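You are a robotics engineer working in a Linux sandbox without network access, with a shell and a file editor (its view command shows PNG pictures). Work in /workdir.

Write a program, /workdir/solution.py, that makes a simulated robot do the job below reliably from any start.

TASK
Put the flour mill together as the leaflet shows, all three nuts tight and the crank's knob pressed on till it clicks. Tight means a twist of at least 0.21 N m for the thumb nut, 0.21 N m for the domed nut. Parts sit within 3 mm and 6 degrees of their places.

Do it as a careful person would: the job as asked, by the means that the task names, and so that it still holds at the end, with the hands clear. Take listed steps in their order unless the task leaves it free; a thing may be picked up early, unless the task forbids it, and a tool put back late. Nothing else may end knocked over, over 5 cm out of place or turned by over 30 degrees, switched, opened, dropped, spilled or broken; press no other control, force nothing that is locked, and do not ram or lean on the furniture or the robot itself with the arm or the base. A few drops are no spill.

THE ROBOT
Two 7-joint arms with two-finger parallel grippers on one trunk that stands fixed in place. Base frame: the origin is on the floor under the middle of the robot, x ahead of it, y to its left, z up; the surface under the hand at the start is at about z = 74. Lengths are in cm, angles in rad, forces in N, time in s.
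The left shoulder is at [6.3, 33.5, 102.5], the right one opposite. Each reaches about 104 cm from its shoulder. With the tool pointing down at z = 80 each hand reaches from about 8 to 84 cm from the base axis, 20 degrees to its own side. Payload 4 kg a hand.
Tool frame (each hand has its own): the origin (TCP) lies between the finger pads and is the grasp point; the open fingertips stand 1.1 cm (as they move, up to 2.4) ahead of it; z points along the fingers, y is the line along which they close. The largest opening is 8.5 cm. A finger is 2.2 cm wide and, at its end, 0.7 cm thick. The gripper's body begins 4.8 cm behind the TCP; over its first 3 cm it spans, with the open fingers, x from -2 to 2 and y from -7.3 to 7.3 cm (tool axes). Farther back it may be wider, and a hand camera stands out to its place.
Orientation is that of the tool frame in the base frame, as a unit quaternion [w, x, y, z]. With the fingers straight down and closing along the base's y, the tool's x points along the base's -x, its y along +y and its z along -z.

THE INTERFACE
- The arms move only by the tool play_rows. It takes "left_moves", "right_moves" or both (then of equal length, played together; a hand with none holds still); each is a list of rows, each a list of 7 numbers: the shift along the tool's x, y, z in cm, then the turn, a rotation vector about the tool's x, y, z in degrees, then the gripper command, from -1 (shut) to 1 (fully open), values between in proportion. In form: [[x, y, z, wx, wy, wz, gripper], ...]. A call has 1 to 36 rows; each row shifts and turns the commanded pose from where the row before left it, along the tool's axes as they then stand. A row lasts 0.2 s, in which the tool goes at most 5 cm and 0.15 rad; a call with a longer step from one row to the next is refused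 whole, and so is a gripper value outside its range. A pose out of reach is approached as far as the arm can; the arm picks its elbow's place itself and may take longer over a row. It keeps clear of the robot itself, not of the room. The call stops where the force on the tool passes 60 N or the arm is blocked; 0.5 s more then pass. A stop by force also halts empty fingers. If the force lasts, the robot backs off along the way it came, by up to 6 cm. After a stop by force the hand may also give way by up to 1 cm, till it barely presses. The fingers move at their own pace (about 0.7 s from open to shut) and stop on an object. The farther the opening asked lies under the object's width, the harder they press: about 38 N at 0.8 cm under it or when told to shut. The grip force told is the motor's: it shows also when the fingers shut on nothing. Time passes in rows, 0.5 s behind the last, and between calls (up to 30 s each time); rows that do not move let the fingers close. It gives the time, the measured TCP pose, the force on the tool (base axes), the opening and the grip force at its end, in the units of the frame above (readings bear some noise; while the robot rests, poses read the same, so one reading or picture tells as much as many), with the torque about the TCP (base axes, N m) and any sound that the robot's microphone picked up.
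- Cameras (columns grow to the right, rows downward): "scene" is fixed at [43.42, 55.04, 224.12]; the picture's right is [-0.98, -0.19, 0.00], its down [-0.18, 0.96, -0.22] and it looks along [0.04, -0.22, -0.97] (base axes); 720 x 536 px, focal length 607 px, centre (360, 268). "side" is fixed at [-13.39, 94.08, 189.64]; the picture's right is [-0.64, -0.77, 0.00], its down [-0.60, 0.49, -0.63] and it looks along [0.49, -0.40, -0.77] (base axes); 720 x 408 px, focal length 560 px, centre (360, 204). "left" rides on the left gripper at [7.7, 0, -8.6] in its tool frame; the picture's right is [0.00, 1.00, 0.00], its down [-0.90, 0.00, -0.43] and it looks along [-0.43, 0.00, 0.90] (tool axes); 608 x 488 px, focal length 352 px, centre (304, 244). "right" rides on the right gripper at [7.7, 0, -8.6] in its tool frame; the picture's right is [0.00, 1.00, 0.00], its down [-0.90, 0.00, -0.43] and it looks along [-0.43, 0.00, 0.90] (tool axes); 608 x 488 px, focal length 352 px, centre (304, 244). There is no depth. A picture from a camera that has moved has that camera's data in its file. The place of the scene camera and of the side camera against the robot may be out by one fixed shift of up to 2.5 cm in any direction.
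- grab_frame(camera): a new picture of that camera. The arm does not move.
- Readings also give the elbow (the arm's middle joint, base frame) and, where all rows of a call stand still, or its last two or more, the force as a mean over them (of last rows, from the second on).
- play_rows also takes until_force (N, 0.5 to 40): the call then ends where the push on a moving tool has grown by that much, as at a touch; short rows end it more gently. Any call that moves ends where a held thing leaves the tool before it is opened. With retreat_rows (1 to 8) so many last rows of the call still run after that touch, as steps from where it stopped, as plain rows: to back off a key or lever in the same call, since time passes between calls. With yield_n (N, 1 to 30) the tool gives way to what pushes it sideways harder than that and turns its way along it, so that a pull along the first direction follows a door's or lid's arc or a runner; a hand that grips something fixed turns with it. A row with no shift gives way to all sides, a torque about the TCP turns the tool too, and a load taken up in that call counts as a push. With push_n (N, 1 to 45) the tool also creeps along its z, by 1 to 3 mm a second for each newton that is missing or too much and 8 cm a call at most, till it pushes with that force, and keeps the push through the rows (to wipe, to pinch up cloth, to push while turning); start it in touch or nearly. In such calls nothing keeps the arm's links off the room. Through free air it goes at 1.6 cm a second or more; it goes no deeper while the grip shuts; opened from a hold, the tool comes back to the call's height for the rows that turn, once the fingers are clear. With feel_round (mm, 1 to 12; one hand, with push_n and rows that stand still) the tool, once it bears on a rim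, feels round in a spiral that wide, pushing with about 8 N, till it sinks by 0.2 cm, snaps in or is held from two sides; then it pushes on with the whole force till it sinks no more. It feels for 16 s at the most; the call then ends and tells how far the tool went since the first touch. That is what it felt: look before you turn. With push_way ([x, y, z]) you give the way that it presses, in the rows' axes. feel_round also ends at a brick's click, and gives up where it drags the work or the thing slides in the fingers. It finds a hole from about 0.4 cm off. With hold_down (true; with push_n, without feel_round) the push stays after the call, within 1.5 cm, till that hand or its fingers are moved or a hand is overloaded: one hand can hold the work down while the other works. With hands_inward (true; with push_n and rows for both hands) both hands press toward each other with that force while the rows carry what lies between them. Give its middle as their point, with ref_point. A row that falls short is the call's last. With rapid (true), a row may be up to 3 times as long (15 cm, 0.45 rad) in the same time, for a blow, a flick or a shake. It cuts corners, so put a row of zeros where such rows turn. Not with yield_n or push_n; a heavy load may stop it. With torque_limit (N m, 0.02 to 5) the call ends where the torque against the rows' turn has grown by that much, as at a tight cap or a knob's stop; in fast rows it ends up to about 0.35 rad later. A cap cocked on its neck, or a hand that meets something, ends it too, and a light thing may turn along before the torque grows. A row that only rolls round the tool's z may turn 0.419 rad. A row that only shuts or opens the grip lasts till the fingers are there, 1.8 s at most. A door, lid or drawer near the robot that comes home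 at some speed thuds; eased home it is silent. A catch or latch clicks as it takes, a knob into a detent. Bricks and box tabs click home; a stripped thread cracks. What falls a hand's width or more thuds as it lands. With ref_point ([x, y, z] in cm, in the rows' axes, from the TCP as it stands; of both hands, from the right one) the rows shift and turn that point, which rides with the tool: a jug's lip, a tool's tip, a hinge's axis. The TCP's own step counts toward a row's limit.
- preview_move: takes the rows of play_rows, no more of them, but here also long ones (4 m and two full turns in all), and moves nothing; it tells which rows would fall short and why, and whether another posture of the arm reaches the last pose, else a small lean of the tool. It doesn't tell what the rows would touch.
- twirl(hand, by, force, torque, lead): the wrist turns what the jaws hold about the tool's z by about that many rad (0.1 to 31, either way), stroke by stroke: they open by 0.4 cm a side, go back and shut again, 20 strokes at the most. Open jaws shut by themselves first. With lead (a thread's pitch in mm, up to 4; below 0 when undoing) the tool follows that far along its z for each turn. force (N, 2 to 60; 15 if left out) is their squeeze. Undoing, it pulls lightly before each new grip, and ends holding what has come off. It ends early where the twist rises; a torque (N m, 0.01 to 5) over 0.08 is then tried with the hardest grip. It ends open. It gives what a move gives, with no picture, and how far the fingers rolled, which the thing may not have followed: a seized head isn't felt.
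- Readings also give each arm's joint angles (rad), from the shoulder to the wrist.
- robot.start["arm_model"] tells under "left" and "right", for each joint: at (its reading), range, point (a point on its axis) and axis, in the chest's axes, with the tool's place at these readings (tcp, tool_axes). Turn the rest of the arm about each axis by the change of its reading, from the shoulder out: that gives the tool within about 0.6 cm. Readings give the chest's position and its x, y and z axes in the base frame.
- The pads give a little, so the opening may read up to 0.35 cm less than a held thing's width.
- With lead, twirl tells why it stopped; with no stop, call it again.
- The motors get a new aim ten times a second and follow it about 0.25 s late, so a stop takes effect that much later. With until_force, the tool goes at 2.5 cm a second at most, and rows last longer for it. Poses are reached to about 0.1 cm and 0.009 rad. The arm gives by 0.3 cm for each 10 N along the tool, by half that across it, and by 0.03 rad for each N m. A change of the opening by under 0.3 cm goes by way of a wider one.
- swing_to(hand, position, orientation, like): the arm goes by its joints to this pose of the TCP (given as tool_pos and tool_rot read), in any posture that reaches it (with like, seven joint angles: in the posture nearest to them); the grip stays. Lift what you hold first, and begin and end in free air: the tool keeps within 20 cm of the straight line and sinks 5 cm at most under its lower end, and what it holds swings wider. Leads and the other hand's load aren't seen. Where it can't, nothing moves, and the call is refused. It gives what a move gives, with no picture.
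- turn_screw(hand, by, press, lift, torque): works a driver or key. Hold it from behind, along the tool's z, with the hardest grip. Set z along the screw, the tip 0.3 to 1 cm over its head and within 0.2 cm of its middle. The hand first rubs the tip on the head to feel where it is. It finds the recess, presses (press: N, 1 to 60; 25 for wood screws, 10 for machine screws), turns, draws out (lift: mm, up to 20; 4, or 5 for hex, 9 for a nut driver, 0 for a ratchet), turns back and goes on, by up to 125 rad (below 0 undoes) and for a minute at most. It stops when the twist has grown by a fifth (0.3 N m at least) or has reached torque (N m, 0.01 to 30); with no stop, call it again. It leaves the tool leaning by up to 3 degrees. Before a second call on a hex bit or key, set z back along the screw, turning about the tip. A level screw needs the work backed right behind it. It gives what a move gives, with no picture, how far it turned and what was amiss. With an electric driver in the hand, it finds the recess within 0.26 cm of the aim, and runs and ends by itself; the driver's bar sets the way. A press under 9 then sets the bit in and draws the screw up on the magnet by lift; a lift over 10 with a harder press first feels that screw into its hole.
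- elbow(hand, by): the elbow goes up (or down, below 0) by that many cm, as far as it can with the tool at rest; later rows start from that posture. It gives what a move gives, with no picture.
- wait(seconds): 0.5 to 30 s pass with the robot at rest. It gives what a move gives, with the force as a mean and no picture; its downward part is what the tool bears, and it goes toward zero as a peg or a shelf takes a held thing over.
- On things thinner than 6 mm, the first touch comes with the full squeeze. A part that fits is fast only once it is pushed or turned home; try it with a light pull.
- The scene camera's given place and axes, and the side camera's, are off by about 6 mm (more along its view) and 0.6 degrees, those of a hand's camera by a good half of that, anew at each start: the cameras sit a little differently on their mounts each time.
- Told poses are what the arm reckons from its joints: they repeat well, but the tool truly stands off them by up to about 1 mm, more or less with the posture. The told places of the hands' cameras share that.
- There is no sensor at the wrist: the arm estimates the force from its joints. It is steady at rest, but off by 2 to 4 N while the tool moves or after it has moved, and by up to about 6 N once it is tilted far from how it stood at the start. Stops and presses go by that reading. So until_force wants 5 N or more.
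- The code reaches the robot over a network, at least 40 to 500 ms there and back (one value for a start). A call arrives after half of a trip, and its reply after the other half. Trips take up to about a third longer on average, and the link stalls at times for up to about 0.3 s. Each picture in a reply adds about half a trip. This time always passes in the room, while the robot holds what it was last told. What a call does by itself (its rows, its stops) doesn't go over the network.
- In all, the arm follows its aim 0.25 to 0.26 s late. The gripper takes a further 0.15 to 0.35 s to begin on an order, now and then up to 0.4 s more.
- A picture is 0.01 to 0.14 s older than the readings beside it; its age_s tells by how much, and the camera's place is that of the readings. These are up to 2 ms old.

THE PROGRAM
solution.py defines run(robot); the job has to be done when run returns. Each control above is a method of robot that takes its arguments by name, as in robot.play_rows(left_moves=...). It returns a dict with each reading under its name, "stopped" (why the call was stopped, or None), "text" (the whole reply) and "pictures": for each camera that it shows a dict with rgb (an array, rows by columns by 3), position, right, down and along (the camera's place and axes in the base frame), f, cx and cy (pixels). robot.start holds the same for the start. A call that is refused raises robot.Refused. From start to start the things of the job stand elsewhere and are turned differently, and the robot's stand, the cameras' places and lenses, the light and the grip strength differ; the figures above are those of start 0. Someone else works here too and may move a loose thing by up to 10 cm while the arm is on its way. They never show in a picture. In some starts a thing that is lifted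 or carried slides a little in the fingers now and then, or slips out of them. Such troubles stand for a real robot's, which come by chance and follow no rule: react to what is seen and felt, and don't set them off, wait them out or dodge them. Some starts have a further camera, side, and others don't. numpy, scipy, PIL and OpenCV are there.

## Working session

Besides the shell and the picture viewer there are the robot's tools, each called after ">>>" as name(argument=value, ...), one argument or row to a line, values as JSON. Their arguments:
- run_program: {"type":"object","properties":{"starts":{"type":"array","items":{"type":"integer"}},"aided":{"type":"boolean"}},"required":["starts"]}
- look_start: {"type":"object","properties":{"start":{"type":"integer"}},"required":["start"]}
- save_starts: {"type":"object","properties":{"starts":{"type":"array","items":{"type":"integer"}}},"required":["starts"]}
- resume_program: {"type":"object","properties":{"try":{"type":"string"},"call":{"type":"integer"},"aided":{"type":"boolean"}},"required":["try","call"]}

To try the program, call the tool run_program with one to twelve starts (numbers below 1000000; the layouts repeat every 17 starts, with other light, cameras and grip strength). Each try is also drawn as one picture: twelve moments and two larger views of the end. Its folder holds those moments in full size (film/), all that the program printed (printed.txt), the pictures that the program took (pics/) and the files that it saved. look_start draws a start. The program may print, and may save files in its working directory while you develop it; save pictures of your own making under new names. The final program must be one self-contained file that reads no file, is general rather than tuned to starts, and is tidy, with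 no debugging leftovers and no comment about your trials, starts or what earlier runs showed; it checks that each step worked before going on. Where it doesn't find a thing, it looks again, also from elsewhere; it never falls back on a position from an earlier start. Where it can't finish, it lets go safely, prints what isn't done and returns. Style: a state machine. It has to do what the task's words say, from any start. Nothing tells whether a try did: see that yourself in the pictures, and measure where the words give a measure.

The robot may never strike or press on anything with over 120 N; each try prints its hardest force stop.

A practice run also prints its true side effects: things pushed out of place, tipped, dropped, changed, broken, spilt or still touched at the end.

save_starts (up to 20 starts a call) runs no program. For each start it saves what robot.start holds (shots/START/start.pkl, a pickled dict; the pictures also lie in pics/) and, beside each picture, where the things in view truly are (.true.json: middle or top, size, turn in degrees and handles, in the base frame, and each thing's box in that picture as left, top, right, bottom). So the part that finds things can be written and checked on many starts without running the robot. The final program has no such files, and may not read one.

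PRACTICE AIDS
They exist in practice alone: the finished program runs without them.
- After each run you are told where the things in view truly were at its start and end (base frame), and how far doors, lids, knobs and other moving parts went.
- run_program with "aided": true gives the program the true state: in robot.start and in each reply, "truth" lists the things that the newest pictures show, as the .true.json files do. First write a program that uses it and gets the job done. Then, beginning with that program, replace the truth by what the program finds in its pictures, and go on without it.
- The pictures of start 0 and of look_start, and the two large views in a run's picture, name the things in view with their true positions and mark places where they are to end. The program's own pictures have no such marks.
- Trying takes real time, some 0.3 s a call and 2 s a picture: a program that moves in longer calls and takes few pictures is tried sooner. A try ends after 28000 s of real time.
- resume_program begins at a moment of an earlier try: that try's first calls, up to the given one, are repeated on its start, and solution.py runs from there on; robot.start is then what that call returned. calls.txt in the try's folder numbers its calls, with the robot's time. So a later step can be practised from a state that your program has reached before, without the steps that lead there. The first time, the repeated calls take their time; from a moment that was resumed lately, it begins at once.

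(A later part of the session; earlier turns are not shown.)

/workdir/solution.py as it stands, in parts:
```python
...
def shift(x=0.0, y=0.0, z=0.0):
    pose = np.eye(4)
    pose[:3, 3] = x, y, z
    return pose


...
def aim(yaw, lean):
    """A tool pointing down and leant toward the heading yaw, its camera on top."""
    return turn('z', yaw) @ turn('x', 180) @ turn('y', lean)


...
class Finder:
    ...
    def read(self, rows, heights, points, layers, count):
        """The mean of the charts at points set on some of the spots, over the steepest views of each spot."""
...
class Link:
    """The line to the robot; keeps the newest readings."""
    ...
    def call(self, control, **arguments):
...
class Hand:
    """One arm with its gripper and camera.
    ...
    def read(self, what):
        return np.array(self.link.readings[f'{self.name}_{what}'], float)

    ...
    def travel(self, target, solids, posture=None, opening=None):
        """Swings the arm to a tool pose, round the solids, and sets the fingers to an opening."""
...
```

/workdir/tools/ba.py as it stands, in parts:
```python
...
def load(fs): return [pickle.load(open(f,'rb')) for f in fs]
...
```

>>> run_program(
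  starts=[1,5,11],
  aided=true,
)

```text
start 1: the program ran to its end; ended at 440 s after 268 calls; force stops 0; side effects: mill bearing is still touched; picture: runs/008_start1/film.png
truly, at the start (base frame, cm): flour drawer middle [53.6, 49.7, 76.9], turned -90.0 degrees; flour drawer middle [53.6, 58.9, 76.9], turned -90.0 degrees; bronze bearing middle [55.7, -15.7, 75.2], turned 177.0 degrees; spindle middle [56.0, 15.3, 84.8], turned -90.0 degrees; lower millstone middle [54.4, 77.6, 75.7], turned 62.0 degrees; feed worm middle [47.0, 77.9, 75.5], turned 125.0 degrees; upper millstone middle [47.5, 69.0, 76.0], turned -90.0 degrees; stone case middle [37.5, 74.1, 77.9], turned -14.0 degrees; hopper middle [39.5, 50.5, 78.7], turned -90.0 degrees; black pillar middle [56.0, 8.0, 81.1], turned -90.0 degrees; black pillar middle [56.0, 1.2, 81.1], turned -90.0 degrees; bridge bar middle [36.7, 4.5, 76.5], turned -90.0 degrees; white bush middle [51.4, -10.2, 76.7], turned -52.0 degrees; crank middle [62.4, 36.8, 75.8], turned 89.0 degrees; thumb nut middle [46.0, 18.9, 75.9], turned -161.0 degrees; thumb nut middle [60.2, -2.5, 75.9], turned 75.0 degrees
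truly, at the end (base frame, cm): flour drawer middle [50.9, 27.7, 77.9], turned -90.0 degrees; flour drawer middle [50.9, 37.2, 77.9], turned -90.0 degrees; bronze bearing middle [53.2, 32.6, 83.3], turned 177.0 degrees; spindle middle [56.0, 15.3, 84.8], turned -90.0 degrees; lower millstone middle [54.4, 77.6, 75.7], turned 62.0 degrees; feed worm middle [47.0, 77.9, 75.5], turned 125.0 degrees; upper millstone middle [47.5, 69.0, 76.0], turned -90.0 degrees; stone case middle [37.5, 74.1, 77.9], turned -14.0 degrees; hopper middle [39.5, 50.5, 78.7], turned -90.0 degrees; black pillar middle [56.0, 8.0, 81.1], turned -90.0 degrees; black pillar middle [56.0, 1.2, 81.1], turned -90.0 degrees; bridge bar middle [36.7, 4.5, 76.5], turned -90.0 degrees; white bush middle [51.4, -10.2, 76.7], turned -52.0 degrees; crank middle [62.4, 36.8, 75.8], turned 89.0 degrees; thumb nut middle [46.0, 18.9, 75.9], turned -161.0 degrees; thumb nut middle [60.2, -2.5, 75.9], turned 75.0 degrees
insert bearing: it does not go on

start 5: the program ran to its end; ended at 370 s after 154 calls; force stops 0; side effects: none; picture: runs/008_start5/film.png
truly, at the start (base frame, cm): flour drawer middle [63.6, 39.7, 76.9], turned -90.0 degrees; flour drawer middle [63.6, 48.9, 76.9], turned -90.0 degrees; bronze bearing middle [75.3, -16.8, 75.2], turned 52.0 degrees; spindle middle [66.0, 5.3, 84.8], turned -90.0 degrees; lower millstone middle [49.7, 68.0, 75.6], turned 15.0 degrees; feed worm middle [66.0, 69.0, 75.5], turned -145.0 degrees; upper millstone middle [57.8, 63.8, 76.0], turned 36.0 degrees; stone case middle [49.5, 51.5, 77.9], turned -90.0 degrees; hopper middle [49.5, 40.5, 78.7], turned -90.0 degrees; black pillar middle [66.0, -2.0, 81.1], turned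 -90.0 degrees; black pillar middle [66.0, -8.8, 81.1], turned -90.0 degrees; bridge bar middle [46.7, -5.5, 76.5], turned -90.0 degrees; white bush middle [59.3, -13.0, 76.7], turned -113.0 degrees; crank middle [53.2, 0.6, 77.8], turned -90.0 degrees; thumb nut middle [75.8, 17.3, 74.7], turned 110.0 degrees; thumb nut middle [43.1, 21.4, 75.9], turned 167.0 degrees
truly, at the end (base frame, cm): flour drawer middle [58.3, 36.5, 76.9], turned -96.0 degrees; flour drawer middle [63.6, 48.9, 76.9], turned -90.0 degrees; bronze bearing middle [75.3, -16.8, 75.2], turned 52.0 degrees; spindle middle [66.0, 5.3, 84.8], turned -90.0 degrees; lower millstone middle [49.7, 68.0, 75.6], turned 15.0 degrees; feed worm middle [66.0, 69.0, 75.5], turned -145.0 degrees; upper millstone middle [57.8, 63.8, 76.0], turned 36.0 degrees; stone case middle [49.5, 51.5, 77.9], turned -90.0 degrees; hopper middle [49.5, 40.5, 78.7], turned -90.0 degrees; black pillar middle [66.0, -2.0, 81.1], turned -90.0 degrees; black pillar middle [66.0, -8.8, 81.1], turned -90.0 degrees; bridge bar middle [46.7, -5.5, 76.5], turned -90.0 degrees; white bush middle [59.3, -13.0, 76.7], turned -113.0 degrees; crank middle [53.2, 0.6, 77.8], turned -90.0 degrees; thumb nut middle [59.3, 6.6, 75.9], turned 149.0 degrees; thumb nut middle [43.1, 21.4, 75.9], turned 167.0 degrees
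approach drawer: it is no longer where it was
approach drawer: it is no longer where it was

start 11: the program ran to its end; ended at 756 s after 356 calls; force stops 0; side effects: none; picture: runs/008_start11/film.png
truly, at the start (base frame, cm): flour drawer middle [65.6, 36.1, 75.7], turned -3.0 degrees; flour drawer middle [53.6, 58.9, 76.9], turned -90.0 degrees; bronze bearing middle [38.8, -9.9, 76.4], turned -112.0 degrees; spindle middle [56.0, 15.3, 84.8], turned -90.0 degrees; lower millstone middle [50.9, 78.9, 74.9], turned 132.0 degrees; feed worm middle [34.8, 60.8, 76.7], turned -5.0 degrees; upper millstone middle [47.5, 69.0, 76.0], turned -90.0 degrees; stone case middle [38.9, 78.2, 77.5], turned -162.0 degrees; hopper middle [39.5, 50.5, 78.7], turned -90.0 degrees; black pillar middle [56.0, 8.0, 81.1], turned -90.0 degrees; black pillar middle [56.0, 1.2, 81.1], turned -90.0 degrees; bridge bar middle [36.7, 4.5, 76.5], turned -90.0 degrees; white bush middle [54.8, -9.0, 76.7], turned 54.0 degrees; crank middle [43.2, 10.6, 77.8], turned -90.0 degrees; thumb nut middle [65.4, -8.4, 74.7], turned 137.0 degrees; thumb nut middle [57.9, -14.9, 74.7], turned 115.0 degrees
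truly, at the end (base frame, cm): flour drawer middle [50.9, 27.8, 77.9], turned -90.0 degrees; flour drawer middle [51.0, 37.3, 77.9], turned -90.0 degrees; bronze bearing middle [53.2, 32.5, 81.8], turned -57.0 degrees; spindle middle [56.0, 15.3, 84.8], turned -90.0 degrees; lower millstone middle [50.9, 78.9, 74.9], turned 132.0 degrees; feed worm middle [34.8, 60.8, 76.7], turned -5.0 degrees; upper millstone middle [47.5, 69.0, 76.0], turned -90.0 degrees; stone case middle [38.9, 78.3, 77.5], turned -162.0 degrees; hopper middle [39.5, 50.5, 78.7], turned -90.0 degrees; black pillar middle [56.0, 8.0, 81.1], turned -90.0 degrees; black pillar middle [56.0, 1.2, 81.1], turned -90.0 degrees; bridge bar middle [36.7, 4.5, 76.5], turned -90.0 degrees; white bush middle [54.8, -9.0, 76.7], turned 54.0 degrees; crank middle [43.2, 10.6, 77.8], turned -90.0 degrees; thumb nut middle [65.4, -8.4, 74.7], turned 137.0 degrees; thumb nut middle [57.9, -14.9, 74.7], turned 115.0 degrees
approach drawer: it is no longer where it was
search spindle: it is nowhere to be seen
search spindle: it is nowhere to be seen
```

```bash
cd /workdir; L=runs/008_start1/log.txt; sed -n '/^PICK bearing/,$p' $L | grep -v swing | head -48 | cut -c1-170; echo; sed -n '/^CARRY bearing/,/^CHOOSE/p' runs/008_start11/log.txt | grep -v swing| cut -c1-170;  grep -B6 -h "no longer" runs/008_start{5,11}/log.txt | grep -v swing| cut -c1-200
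```

```text
PICK bearing cpu 42
  #141 274s l play_2  [  2.16 -47.92  83.16] F [0 1 0] w 5.24   
  #142 276s l play_11 {'until_force': 8} [  2.19 -47.92  78.15] F [ 0 -1  0] w 5.24   
  #143 278s l play_2  [  2.18 -47.92  78.15] F [ 0 -1  0] w 5.24   
  #144 279s l play_1  [  2.19 -47.92  78.16] F [ 0 -1  0] w 3.12   
  #145 281s l play_7  [  2.19 -47.94  84.17] F [-1  0 -2] w 3.12 part [  2.4  -48.14  80.01]  
  look v29 call 146 TRUE [  2.36 -48.11  81.2 ] yaw 177.0 tilt 0 z [80.0, 82.4]
    fit inspect_load BEARING sup 0.53 c [  2.37 -48.14  81.17] d [-0.02  0.01 -0.  ] rot [0. 0. 0.] yaw 0.0 tilt 0.2
    fit inspect_load BEARING sup 0.69 c [  2.55 -48.32  81.67] d [ 0.02 -0.04  0.09] rot [-0.2 -0.2 -0. ] yaw 0.0 tilt 3.6
CARRY bearing cpu 42
  look v30 call 151 TRUE [-3.45 -3.01 85.4 ] yaw -178.0 tilt 4 z [84.0, 86.7]
    fit inspect_load BEARING sup 0.66 c [-3.18 -3.19 85.8 ] d [ 0.01  0.   -0.  ] rot [-0. -0.  0.] yaw 5.2 tilt 0.0
    fit inspect_load BEARING sup 0.67 c [-3.18 -3.18 85.77] d [-0.    0.01 -0.03] rot [-0.2 -0.2 -0. ] yaw 5.2 tilt 0.2
    fit track BODY sup 0.67 c [-1.09  0.01 85.99] d [ 0.01  0.01 -0.  ] rot [ 0.   0.  -0.1] yaw -0.1 tilt 0.0
    fit track BODY sup 0.67 c [-1.09  0.   85.99] d [ 0.01  0.   -0.  ] rot [ 0.   0.  -0.1] yaw -0.1 tilt 0.0
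    fit sight HOLE sup 0.68 c [-0.01 -0.   81.02] d [-0.01 -0.    0.  ] rot [ 0.  -0.  -0.1] yaw -0.1 tilt 0.0
INSERT bearing cpu 43
  #152 293s l play_4  [-0.28  0.21 88.45] F [ 0  0 -2] w 3.12 part [ 0.03 -0.02 84.75]  
  #153 294s l play_2  [-0.36  0.29 86.93] F [ 0  0 -1] w 3.12 part [-0.06  0.02 83.23]  
  #154 295s l play_3  [-0.33  0.21 86.49] F [0 0 0] w 3.12 part [-0.01 -0.02 82.79]  
  #155 296s l play_3  [-0.29  0.2  86.32] F [-1 -1  1] w 3.12 part [-0.   -0.04 82.62]  
  #156 298s l play_7 {'until_force': 7.0} [-0.21  0.21 86.22] F [ 0 -1  1] w 3.04 part [ 0.09 -0.05 82.52] TOUCH 
  #157 299s l play_7 {'until_force': 7.0} [-0.21  0.21 86.21] F [0 0 1] w 3.04 part [ 0.1  -0.04 82.51] TOUCH 
  #158 300s l play_2  [-0.33  0.23 86.67] F [-1  0 -1] w 3.04 part [-0.04  0.01 82.97]  
  #159 302s l play_2  [-0.32  0.3  86.4 ] F [-1  0  0] w 3.04 part [-0.02  0.05 82.7 ]  
  #160 303s l play_4 {'until_force': 7.0} [-0.29  0.27 86.24] F [-2 -1  0] w 3.04 part [ 0.01  0.02 82.54] TOUCH 
  #161 304s l play_2  [-0.44  0.24 86.73] F [-1  0 -2] w 3.04 part [-0.14 -0.01 83.03]  
  #162 305s l play_3  [-0.36  0.29 86.34] F [-1  0 -1] w 3.04 part [-0.06  0.04 82.64]  
  #163 307s l play_4 {'until_force': 7.0} [-0.25  0.2  86.2 ] F [ 1 -1  0] w 3.04 part [ 0.09 -0.06 82.5 ] TOUCH 
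  #164 308s l play_2  [-0.34  0.26 86.58] F [ 0  0 -2] w 3.04 part [-0.05  0.02 82.88]  
  #165 309s l play_2  [-0.24  0.32 86.45] F [ 0  0 -2] w 3.04 part [ 0.05  0.09 82.75]  
  #166 311s l play_4 {'until_force': 7.0} [-0.26  0.21 86.19] F [-1 -1 -1] w 3.04 part [ 0.06 -0.01 82.49] TOUCH 
  #167 312s l play_2  [-0.33  0.31 86.67] F [ 0  0 -2] w 3.04 part [-0.03  0.07 82.97]  
  #168 313s l play_2  [-0.38  0.24 86.4 ] F [ 0  0 -1] w 3.04 part [-0.07 -0.03 82.7 ]  
  #169 314s l play_4 {'until_force': 7.0} [-0.26  0.31 86.25] F [0 0 1] w 3.04 part [ 0.05  0.08 82.55] TOUCH 
  #170 315s l play_2  [-0.37  0.16 86.63] F [ 1  0 -1] w 3.04 part [-0.09 -0.09 82.93]  
  #171 316s l play_2  [-0.36  0.29 86.49] F [ 1  0 -1] w 3.04 part [-0.07  0.05 82.79]  
  #172 318s l play_4 {'until_force': 7.0} [-0.27  0.17 86.22] F [1 0 1] w 3.04 part [ 0.05 -0.06 82.52] TOUCH 
  #173 319s l play_2  [-0.35  0.3  86.65] F [ 2  0 -1] w 3.04 part [-0.05  0.03 82.95]  
  #174 320s l play_2  [-0.32  0.32 86.46] F [ 2  0 -1] w 3.04 part [-0.03  0.08 82.76]  
  #175 322s l play_4 {'until_force': 7.0} [-0.31  0.32 86.23] F [ 0 -1  0] w 3.04 part [ 0.    0.08 82.53] TOUCH 
  #176 323s l play_2  [-0.24  0.22 86.72] F [ 0  0 -1] w 3.04 part [ 0.08 -0.01 83.02]  
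  #177 324s l play_3  [-0.29  0.2  86.41] F [0 0 0] w 3.04 part [ 0.   -0.04 82.71]  
  #178 326s l play_4 {'until_force': 7.0} [-0.27  0.19 86.2 ] F [-1  1  1] w 3.04 part [ 0.02 -0.05 82.5 ] TOUCH 
  #179 327s l play_2  [-0.43  0.29 86.69] F [-1  0 -1] w 3.04 part [-0.14  0.04 82.99]  
  #180 328s l play_2  [-0.43  0.28 86.39] F [-1  0  0] w 3.04 part [-0.14  0.04 82.69]  
  #181 329s l play_4 {'until_force': 7.0} [-0.32  0.25 86.2 ] F [-1  0  0] w 3.04 part [ 0.01 -0.01 82.5 ] TOUCH 
  #182 330s l play_2  [-0.45  0.21 86.67] F [-1  0 -1] w 3.04 part [-0.16 -0.03 82.97]  

CARRY bearing cpu 78
  look v52 call 234 TRUE [ 2.39 -0.14 85.9 ] yaw -57.0 tilt 1 z [84.6, 87.1]
    fit inspect_load BEARING sup 0.60 c [ 2.45 -0.03 85.88] d [-0.03 -0.02 -0.  ] rot [-0. -0. -0.] yaw 55.0 tilt 0.3
    fit inspect_load BEARING sup 0.60 c [ 2.4  -0.11 86.05] d [ 0.01 -0.03 -0.03] rot [-0.1 -0.4  0. ] yaw 55.0 tilt 3.8
    fit track BODY sup 0.65 c [-1.25 -0.01 85.99] d [-0.15 -0.01  0.  ] rot [ 0.  -0.   0.1] yaw -0.0 tilt 0.0
    fit track BODY sup 0.65 c [-1.25 -0.01 85.99] d [ 0.05 -0.02  0.  ] rot [0.  0.  0.1] yaw 0.0 tilt 0.0
    fit sight HOLE sup 0.59 c [-0.07 -0.03 81.02] d [-0.07 -0.03  0.  ] rot [-0.  -0.   0.1] yaw 0.1 tilt 0.0
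INSERT bearing cpu 78
  #235 496s l play_3  [ 0.01  0.06 88.75] F [ 0  0 -1] w 3.15 part [ 0.    0.04 84.78]  
  #236 497s l play_2  [-0.03 -0.1  87.18] F [-1 -1  0] w 3.15 part [-0.03 -0.09 83.21]  
  #237 498s l play_3  [-0.1   0.03 86.83] F [ 1 -1  2] w 3.15 part [-0.1   0.05 82.86]  
  #238 500s l play_3  [-0.1  -0.11 86.41] F [ 0 -2  2] w 3.15 part [-0.11 -0.13 82.44]  
  #239 502s l play_7 {'until_force': 7.0} [-0.04  0.05 85.24] F [ 0  0 -1] w 3.15 part [-0.05  0.03 81.27]  
  #240 503s l play_3 {'until_force': 7.0} [-0.06  0.01 84.69] F [ 1 -1  1] w 3.15 part [-0.05  0.02 80.72]  
  #241 505s l play_4 {'until_force': 7.0} [-0.05  0.01 84.69] F [-1 -1  2] w 3.15 part [-0.05  0.03 80.72] TOUCH 
RELEASE bearing cpu 78
  #242 506s l play_1  [-0.05  0.01 84.69] F [-1 -1  1] w 4.05 part [-0.05  0.03 80.72]  
  #243 508s l play_5  [-0.08  0.04 90.68] F [ 1 -1  1] w 4.08   
CHECK bearing cpu 78
  look v53 call 244 TRUE [-0.17 -0.03 81.8 ] yaw -57.0 tilt 0 z [80.6, 83.0]
    fit track BODY sup 0.79 c [-1.14 -0.   85.99] d [-0.03 -0.    0.  ] rot [ 0.  -0.   0.1] yaw 0.0 tilt 0.0
    fit track BODY sup 0.78 c [-1.14 -0.   85.99] d [-0.03 -0.    0.  ] rot [0.  0.  0.1] yaw 0.0 tilt 0.0
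    fit check BEARING sup 0.84 c [-0.12 -0.02 81.98] d [-0.1  -0.04 -0.  ] rot [0. 0. 0.] yaw 54.9 tilt 0.0
CHOOSE bearing cpu 79
  #87 208s l play_1  [-2.27 17.23 84.33] F [0 1 1] w 6.48   
  look v23 call 88 TRUE [-4.95 14.02 76.9 ] yaw -96.0 tilt 0 z [75.2, 78.7] TRUE [ 0.35 26.42 76.9 ] yaw -90.0 tilt 0 z [75.2, 78.7]
    fit measure DRAWER sup 0.09 c [ 0.16 17.22 76.95] d [-0.06 -0.02  0.  ] rot [-0.   0.   0.4] yaw 0.4 tilt 0.0
    fit measure DRAWER sup 0.16 c [ 1.29 18.33 76.95] d [-0.03 -0.01  0.  ] rot [ 0.  0. -0.] yaw -11.3 tilt 0.0
!! SETBACK approach drawer it is no longer where it was
--
  #151 365s l play_1  [-28.23  38.51 112.01] F [1 1 0] w 2.67   
  look v42 call 154 TRUE [-4.95 14.02 76.9 ] yaw -96.0 tilt 0 z [75.2, 78.7] TRUE [ 0.35 26.42 76.9 ] yaw -90.0 tilt 0 z [75.2, 78.7]
    fit measure DRAWER sup 0.66 c [-4.94 14.   76.95] d [ 0.09 -0.04  0.  ] rot [-0.  0.  0.] yaw -5.8 tilt 0.0
    fit measure DRAWER sup 0.66 c [-4.94 14.   76.95] d [-0.01 -0.04  0.  ] rot [-0.  0.  0.] yaw -5.7 tilt 0.0
!! SETBACK approach drawer it is no longer where it was
--
  #101 221s l play_1  [15.02  3.83 83.96] F [0 0 0] w 2.67   
  look v24 call 102 TRUE [12.36  3.51 75.7 ] yaw -3.0 tilt 0 z [74.0, 77.5] TRUE [-2.23  4.75 77.9 ] yaw -90.0 tilt 0 z [76.2, 79.7]
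    fit measure DRAWER sup 0.60 c [12.34  3.52 75.75] d [-0.05  0.03  0.  ] rot [ 0.   0.  -0.2] yaw 87.3 tilt 0.0
    fit measure DRAWER sup 0.60 c [12.34  3.52 75.75] d [-0.05 -0.06  0.  ] rot [ 0.   0.  -0.2] yaw 87.3 tilt 0.0
!! SETBACK approach drawer it is no longer where it was
```

```bash
cd /workdir && cat > exp/e9.py <<'E'

def run(robot):
    import pickle
    link=Link(robot); h=Hand(link,'left'); out=[]
    for T in (shift(53,32,104)@aim(-30,0), shift(50,30,103)@aim(150,-35)):
        h.travel(T,[])
        def go(tag,d,n,z=0,**k):
            R=T[:3,:3]; row=[*(np.array(d)@R/n),0,0,0,1]
            a=h.pose; q=h.read('joint angles')
            link.call('play_rows',left_moves=[row]*n+[[0,0,0,0,0,0,1]]*z,**k)
            out.append((tag,np.array(d),a,h.pose,h.read('joint angles')-q,h.read('ft_force')))
        for i in range(8): go('3rows',(0,0,-.3),3)
        for i in range(3): go('zero',(0,0,0),3)
        go('up',(0,0,2.4),3)
        for i in range(8): go('15rows',(0,0,-.3),15)
        go('up',(0,0,2.4),3)
        for i in range(8): go('settle',(0,0,-.3),3,8)
        go('up',(0,0,2.4),3)
        for i in range(8): go('until',(0,0,-.3),3,until_force=8)
        go('up',(0,0,2.4),3)
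        for i in range(24): go('tinyz',(0,0,-.05),1)
        for d in ((.02,0,0),(-.02,0,0),(0,.02,0),(0,-.02,0)):
            for i in range(5): go('tinyl',d,1)
    pickle.dump(out,open('out.pkl','wb'))
E
cat src/*.py exp/e9.py > solution.py
```

```text
(no output)
```

>>> run_program(
  starts=[9],
  aided=true,
)

```text
start 9: the program ran to its end; ended at 306 s after 168 calls; force stops 0; side effects: none; picture: runs/009_start9/film.png
truly, at the start (base frame, cm): flour drawer middle [68.6, 39.7, 76.9], turned -90.0 degrees; flour drawer middle [68.6, 48.9, 76.9], turned -90.0 degrees; bronze bearing middle [57.9, -8.8, 76.4], turned -6.0 degrees; spindle middle [71.0, 5.3, 84.8], turned -90.0 degrees; lower millstone middle [71.0, 59.0, 76.1], turned -90.0 degrees; feed worm middle [61.1, 68.5, 75.5], turned 102.0 degrees; upper millstone middle [50.0, 68.9, 75.4], turned 32.0 degrees; stone case middle [54.5, 51.5, 77.9], turned -90.0 degrees; hopper middle [54.5, 40.5, 78.7], turned -90.0 degrees; black pillar middle [71.0, -2.0, 81.1], turned -90.0 degrees; black pillar middle [71.0, -8.8, 81.1], turned -90.0 degrees; bridge bar middle [51.7, -5.5, 76.5], turned -90.0 degrees; white bush middle [51.5, 12.7, 76.7], turned -155.0 degrees; crank middle [75.5, 0.9, 77.0], turned 92.0 degrees; thumb nut middle [59.2, 8.3, 75.9], turned 79.0 degrees; thumb nut middle [79.5, 21.5, 74.7], turned -174.0 degrees
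truly, at the end (base frame, cm): flour drawer middle [68.6, 39.7, 76.9], turned -90.0 degrees; flour drawer middle [68.6, 48.9, 76.9], turned -90.0 degrees; bronze bearing middle [57.9, -8.8, 76.4], turned -6.0 degrees; spindle middle [71.0, 5.3, 84.8], turned -90.0 degrees; lower millstone middle [71.0, 59.0, 76.1], turned -90.0 degrees; feed worm middle [61.1, 68.5, 75.5], turned 102.0 degrees; upper millstone middle [50.0, 68.9, 75.4], turned 32.0 degrees; stone case middle [54.5, 51.5, 77.9], turned -90.0 degrees; hopper middle [54.5, 40.5, 78.7], turned -90.0 degrees; black pillar middle [71.0, -2.0, 81.1], turned -90.0 degrees; black pillar middle [71.0, -8.8, 81.1], turned -90.0 degrees; bridge bar middle [51.7, -5.5, 76.5], turned -90.0 degrees; white bush middle [51.5, 12.7, 76.7], turned -155.0 degrees; crank middle [75.5, 0.9, 77.0], turned 92.0 degrees; thumb nut middle [59.2, 8.3, 75.9], turned 79.0 degrees; thumb nut middle [79.5, 21.5, 74.7], turned -174.0 degrees
```

```bash
cd /workdir && python - <<'E'
import pickle,numpy as np
o=pickle.load(open('runs/009_start9/out.pkl','rb')); n=len(o)//2
for part in (o[:n],o[n:]):
    c=part[0][2][:3,3].copy(); last=None
    for tag,d,a,b,dq,F in part:
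        c+=d; e=np.round((b[:3,3]-c)*100).astype(int)
        print(('\n'+tag+': ') if tag!=last else '',','.join(map(str,e)),end='  ',sep=''); last=tag
    print()
E
```

```text
3rows: -1,-1,7  0,1,5  1,3,4  1,2,3  5,3,1  6,6,0  4,3,2  5,-5,7  
zero: 6,-4,9  5,-4,9  5,-4,9  
up: 0,-4,1  
15rows: 0,-2,1  0,-3,10  2,-2,8  0,-1,9  -1,0,5  -1,-1,4  -3,-1,4  -3,1,4  
up: -1,2,5  
settle: 2,4,6  6,3,3  -2,4,7  2,4,8  4,4,0  5,6,6  7,-4,5  5,-4,3  
up: -5,-2,9  
until: 3,-2,6  4,-1,3  5,0,7  1,0,-1  3,0,8  -3,-1,3  -2,1,5  -1,1,7  
up: 1,1,8  
tinyz: 1,4,7  2,5,5  2,5,10  1,1,4  1,1,9  3,2,6  3,2,12  0,4,3  0,4,9  1,2,5  0,3,2  -1,3,5  2,3,3  2,3,8  1,1,1  1,1,6  2,3,2  2,3,7  0,4,1  1,4,6  1,4,1  2,4,7  0,3,1  1,3,7  
tinyl: -1,3,7  -3,3,7  8,2,6  5,2,6  3,2,6  5,2,6  7,2,6  9,2,6  -2,5,8  1,5,7  1,3,8  1,1,8  1,-1,8  1,-3,8  -1,3,10  -1,4,10  -2,-1,7  -2,2,8  -2,4,8  -2,6,8  

3rows: -1,1,-3  0,-1,-4  2,7,5  -10,9,-1  -7,8,-3  -3,9,-6  -4,9,2  -14,9,4  
zero: -14,9,5  -14,9,5  -14,9,5  
up: -14,14,3  
15rows: -5,3,-5  -3,4,-5  7,3,-4  6,2,-16  14,-8,-17  14,-7,-18  23,-8,-18  24,-5,-19  
up: 27,-7,-21  
settle: 27,-7,-22  27,-6,-27  26,-10,-26  26,-7,-30  23,-7,-26  18,-8,-26  22,-6,-21  23,-11,-20  
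up: 12,-5,-22  
until: 19,-2,-19  19,-2,-24  18,-1,-19  14,-1,-17  16,-4,-25  15,0,-18  9,-1,-22  12,-3,-28  
up: 3,0,-16  
tinyz: 4,0,-15  17,-2,-23  17,-2,-16  16,0,-23  16,0,-17  15,0,-21  15,-1,-15  14,-2,-22  14,-2,-16  3,0,-22  3,0,-17  5,1,-23  5,1,-17  5,1,-23  5,1,-17  8,1,-23  8,1,-17  4,1,-22  4,0,-15  4,0,-22  4,-1,-16  5,1,-21  5,0,-15  4,2,-21  
tinyl: 2,2,-20  11,1,-19  8,1,-20  6,1,-20  4,1,-20  6,1,-20  8,1,-20  10,1,-20  12,1,-20  5,3,-21  6,1,-20  6,-1,-20  4,5,-17  4,2,-19  4,0,-19  4,2,-19  4,4,-19  4,6,-19  5,-2,-24  5,1,-22  
```

```bash
cd /workdir && python - <<'E'
import pickle,numpy as np
from scipy.spatial.transform import Rotation as R
o=pickle.load(open('runs/009_start9/out.pkl','rb')); n=len(o)//2
for tag,d,a,b,dq,F in o[51:n]+o[n:n+20]+o[n+55:n+75]:
    print(tag,np.round(d*100).astype(int),np.round((b-a)[:3,3]*100).astype(int),np.round(dq*1000).astype(int))
E
```

```text
tinyz [ 0  0 -5] [ 3  0 -7] [ 0  0  0  4  0 -4  0]
tinyz [ 0  0 -5] [0 0 0] [0 0 0 0 0 0 0]
tinyz [ 0  0 -5] [ -1  -2 -12] [ 0  2  0  2  0 -2  0]
tinyz [ 0  0 -5] [0 0 0] [0 0 0 0 0 0 0]
tinyz [ 0  0 -5] [ 1  2 -9] [ 0  0  0  1  0 -3  0]
tinyz [ 0  0 -5] [0 0 0] [0 0 0 0 0 0 0]
tinyz [ 0  0 -5] [ -2   1 -11] [ 0  0  0  4  0 -4  0]
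tinyz [ 0  0 -5] [1 0 0] [0 0 0 0 0 0 0]
tinyz [ 0  0 -5] [  0   0 -10] [ 0  2  0  1  0 -1  0]
tinyz [ 0  0 -5] [1 0 1] [0 0 0 0 0 0 0]
tinyz [ 0  0 -5] [ -2  -1 -11] [ 0  0  0  2  0 -4  0]
tinyz [ 0  0 -5] [1 0 1] [0 0 0 0 0 0 0]
tinyl [2 0 0] [0 0 0] [0 0 0 0 0 0 0]
tinyl [2 0 0] [0 0 0] [0 0 0 0 0 0 0]
tinyl [2 0 0] [13 -1 -1] [ 0  2  0 -3  0  2  0]
tinyl [2 0 0] [-1  0  0] [0 0 0 0 0 0 0]
tinyl [2 0 0] [0 0 0] [0 0 0 0 0 0 0]
tinyl [-2  0  0] [0 0 0] [0 0 0 0 0 0 0]
tinyl [-2  0  0] [0 0 0] [0 0 0 0 0 0 0]
tinyl [-2  0  0] [0 0 0] [0 0 0 0 0 0 0]
tinyl [-2  0  0] [-13   3   2] [ 0 -2  0  5  0 -2  0]
tinyl [-2  0  0] [ 1  0 -1] [ 0  0  0 -2  0  0  0]
tinyl [0 2 0] [0 0 1] [0 0 0 0 0 0 0]
tinyl [0 2 0] [0 0 0] [0 0 0 0 0 0 0]
tinyl [0 2 0] [0 0 0] [0 0 0 0 0 0 0]
tinyl [0 2 0] [0 0 0] [0 0 0 0 0 0 0]
tinyl [0 2 0] [-2  8  2] [-3  0  0  0  0  0  4]
tinyl [ 0 -2  0] [ 0 -1  0] [1 0 0 0 0 0 0]
tinyl [ 0 -2  0] [-1 -7 -3] [ 2  0  0  2  0  0 -4]
tinyl [ 0 -2  0] [0 1 1] [0 0 0 0 0 0 0]
tinyl [ 0 -2  0] [0 0 0] [0 0 0 0 0 0 0]
tinyl [ 0 -2  0] [0 0 0] [0 0 0 0 0 0 0]
3rows [  0   0 -30] [ -1   1 -33] [-2  5  0  7 -9 -9 13]
3rows [  0   0 -30] [  1  -2 -31] [ -5   7   0   5 -23  -2  24]
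3rows [  0   0 -30] [  2   8 -21] [ -3   4   2   5 -10  -3  12]
3rows [  0   0 -30] [-12   2 -36] [ -2   3   0   9 -12  -9  16]
3rows [  0   0 -30] [  3  -1 -32] [ -2   6  -2   7 -13  -9  16]
3rows [  0   0 -30] [  4   1 -33] [ -1   5  -2   5 -12  -7  14]
3rows [  0   0 -30] [ -1   0 -22] [ 0  5  0  5 -7 -5  8]
3rows [  0   0 -30] [-10   0 -28] [ -2   2  -1   9 -12  -9  16]
zero [0 0 0] [0 0 1] [0 0 0 0 0 0 0]
zero [0 0 0] [0 0 0] [0 0 0 0 0 0 0]
zero [0 0 0] [0 0 0] [0 0 0 0 0 0 0]
up [  0   0 240] [  0   5 238] [  10  -37    8  -51   84   63 -101]
15rows [  0   0 -30] [  9 -11 -38] [  0   7  -1   6 -11 -10   9]
15rows [  0   0 -30] [  2   1 -30] [ -1   4   0   7 -10  -9  14]
15rows [  0   0 -30] [ 10  -1 -29] [  0   7  -2   3 -11  -9  12]
15rows [  0   0 -30] [ -1  -1 -42] [ -2   7  -2   9 -14 -10  17]
15rows [  0   0 -30] [  8 -10 -31] [  2   7  -2   5 -10  -9   9]
15rows [  0   0 -30] [  0   1 -31] [ -2   3  -1   7 -10  -9  14]
15rows [  0   0 -30] [  9  -1 -30] [ -2   7  -2   4 -13  -8  14]
15rows [  0   0 -30] [  1   3 -31] [ -2   5  -2   7 -12  -7  14]
tinyz [ 0  0 -5] [0 0 1] [0 0 0 0 0 0 0]
tinyz [ 0  0 -5] [ -4   0 -10] [ 0  2  0  3 -4 -2  3]
tinyz [ 0  0 -5] [ 0 -1  2] [ 0 -2  0  0  0  0  0]
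tinyz [ 0  0 -5] [  0   0 -12] [ 0  2  0  2 -3 -4  5]
tinyz [ 0  0 -5] [ 0 -1  1] [0 0 0 0 0 0 0]
tinyz [ 0  0 -5] [  1   2 -10] [ 0  2 -1  2 -4 -1  4]
tinyz [ 0  0 -5] [ 0 -1  1] [0 0 0 0 0 0 0]
tinyz [ 0  0 -5] [ -1   2 -11] [-2  2  0  2 -3 -4  5]
tinyl [2 0 0] [0 0 1] [0 0 0 0 0 0 0]
tinyl [2 0 0] [11 -1  1] [ 2  1  0 -2  0  0 -2]
tinyl [2 0 0] [-1  0 -1] [0 0 0 0 0 0 0]
tinyl [2 0 0] [0 0 0] [0 0 0 0 0 0 0]
tinyl [2 0 0] [0 0 0] [0 0 0 0 0 0 0]
tinyl [-2  0  0] [0 0 0] [0 0 0 0 0 0 0]
tinyl [-2  0  0] [0 0 0] [0 0 0 0 0 0 0]
tinyl [-2  0  0] [0 0 0] [0 0 0 0 0 0 0]
tinyl [-2  0  0] [0 0 0] [0 0 0 0 0 0 0]
tinyl [-2  0  0] [-9  2 -1] [-2 -1  0  3  0  0  2]
tinyl [0 2 0] [1 0 1] [ 0  0  0 -1  0  0  0]
tinyl [0 2 0] [0 0 0] [0 0 0 0 0 0 0]
```

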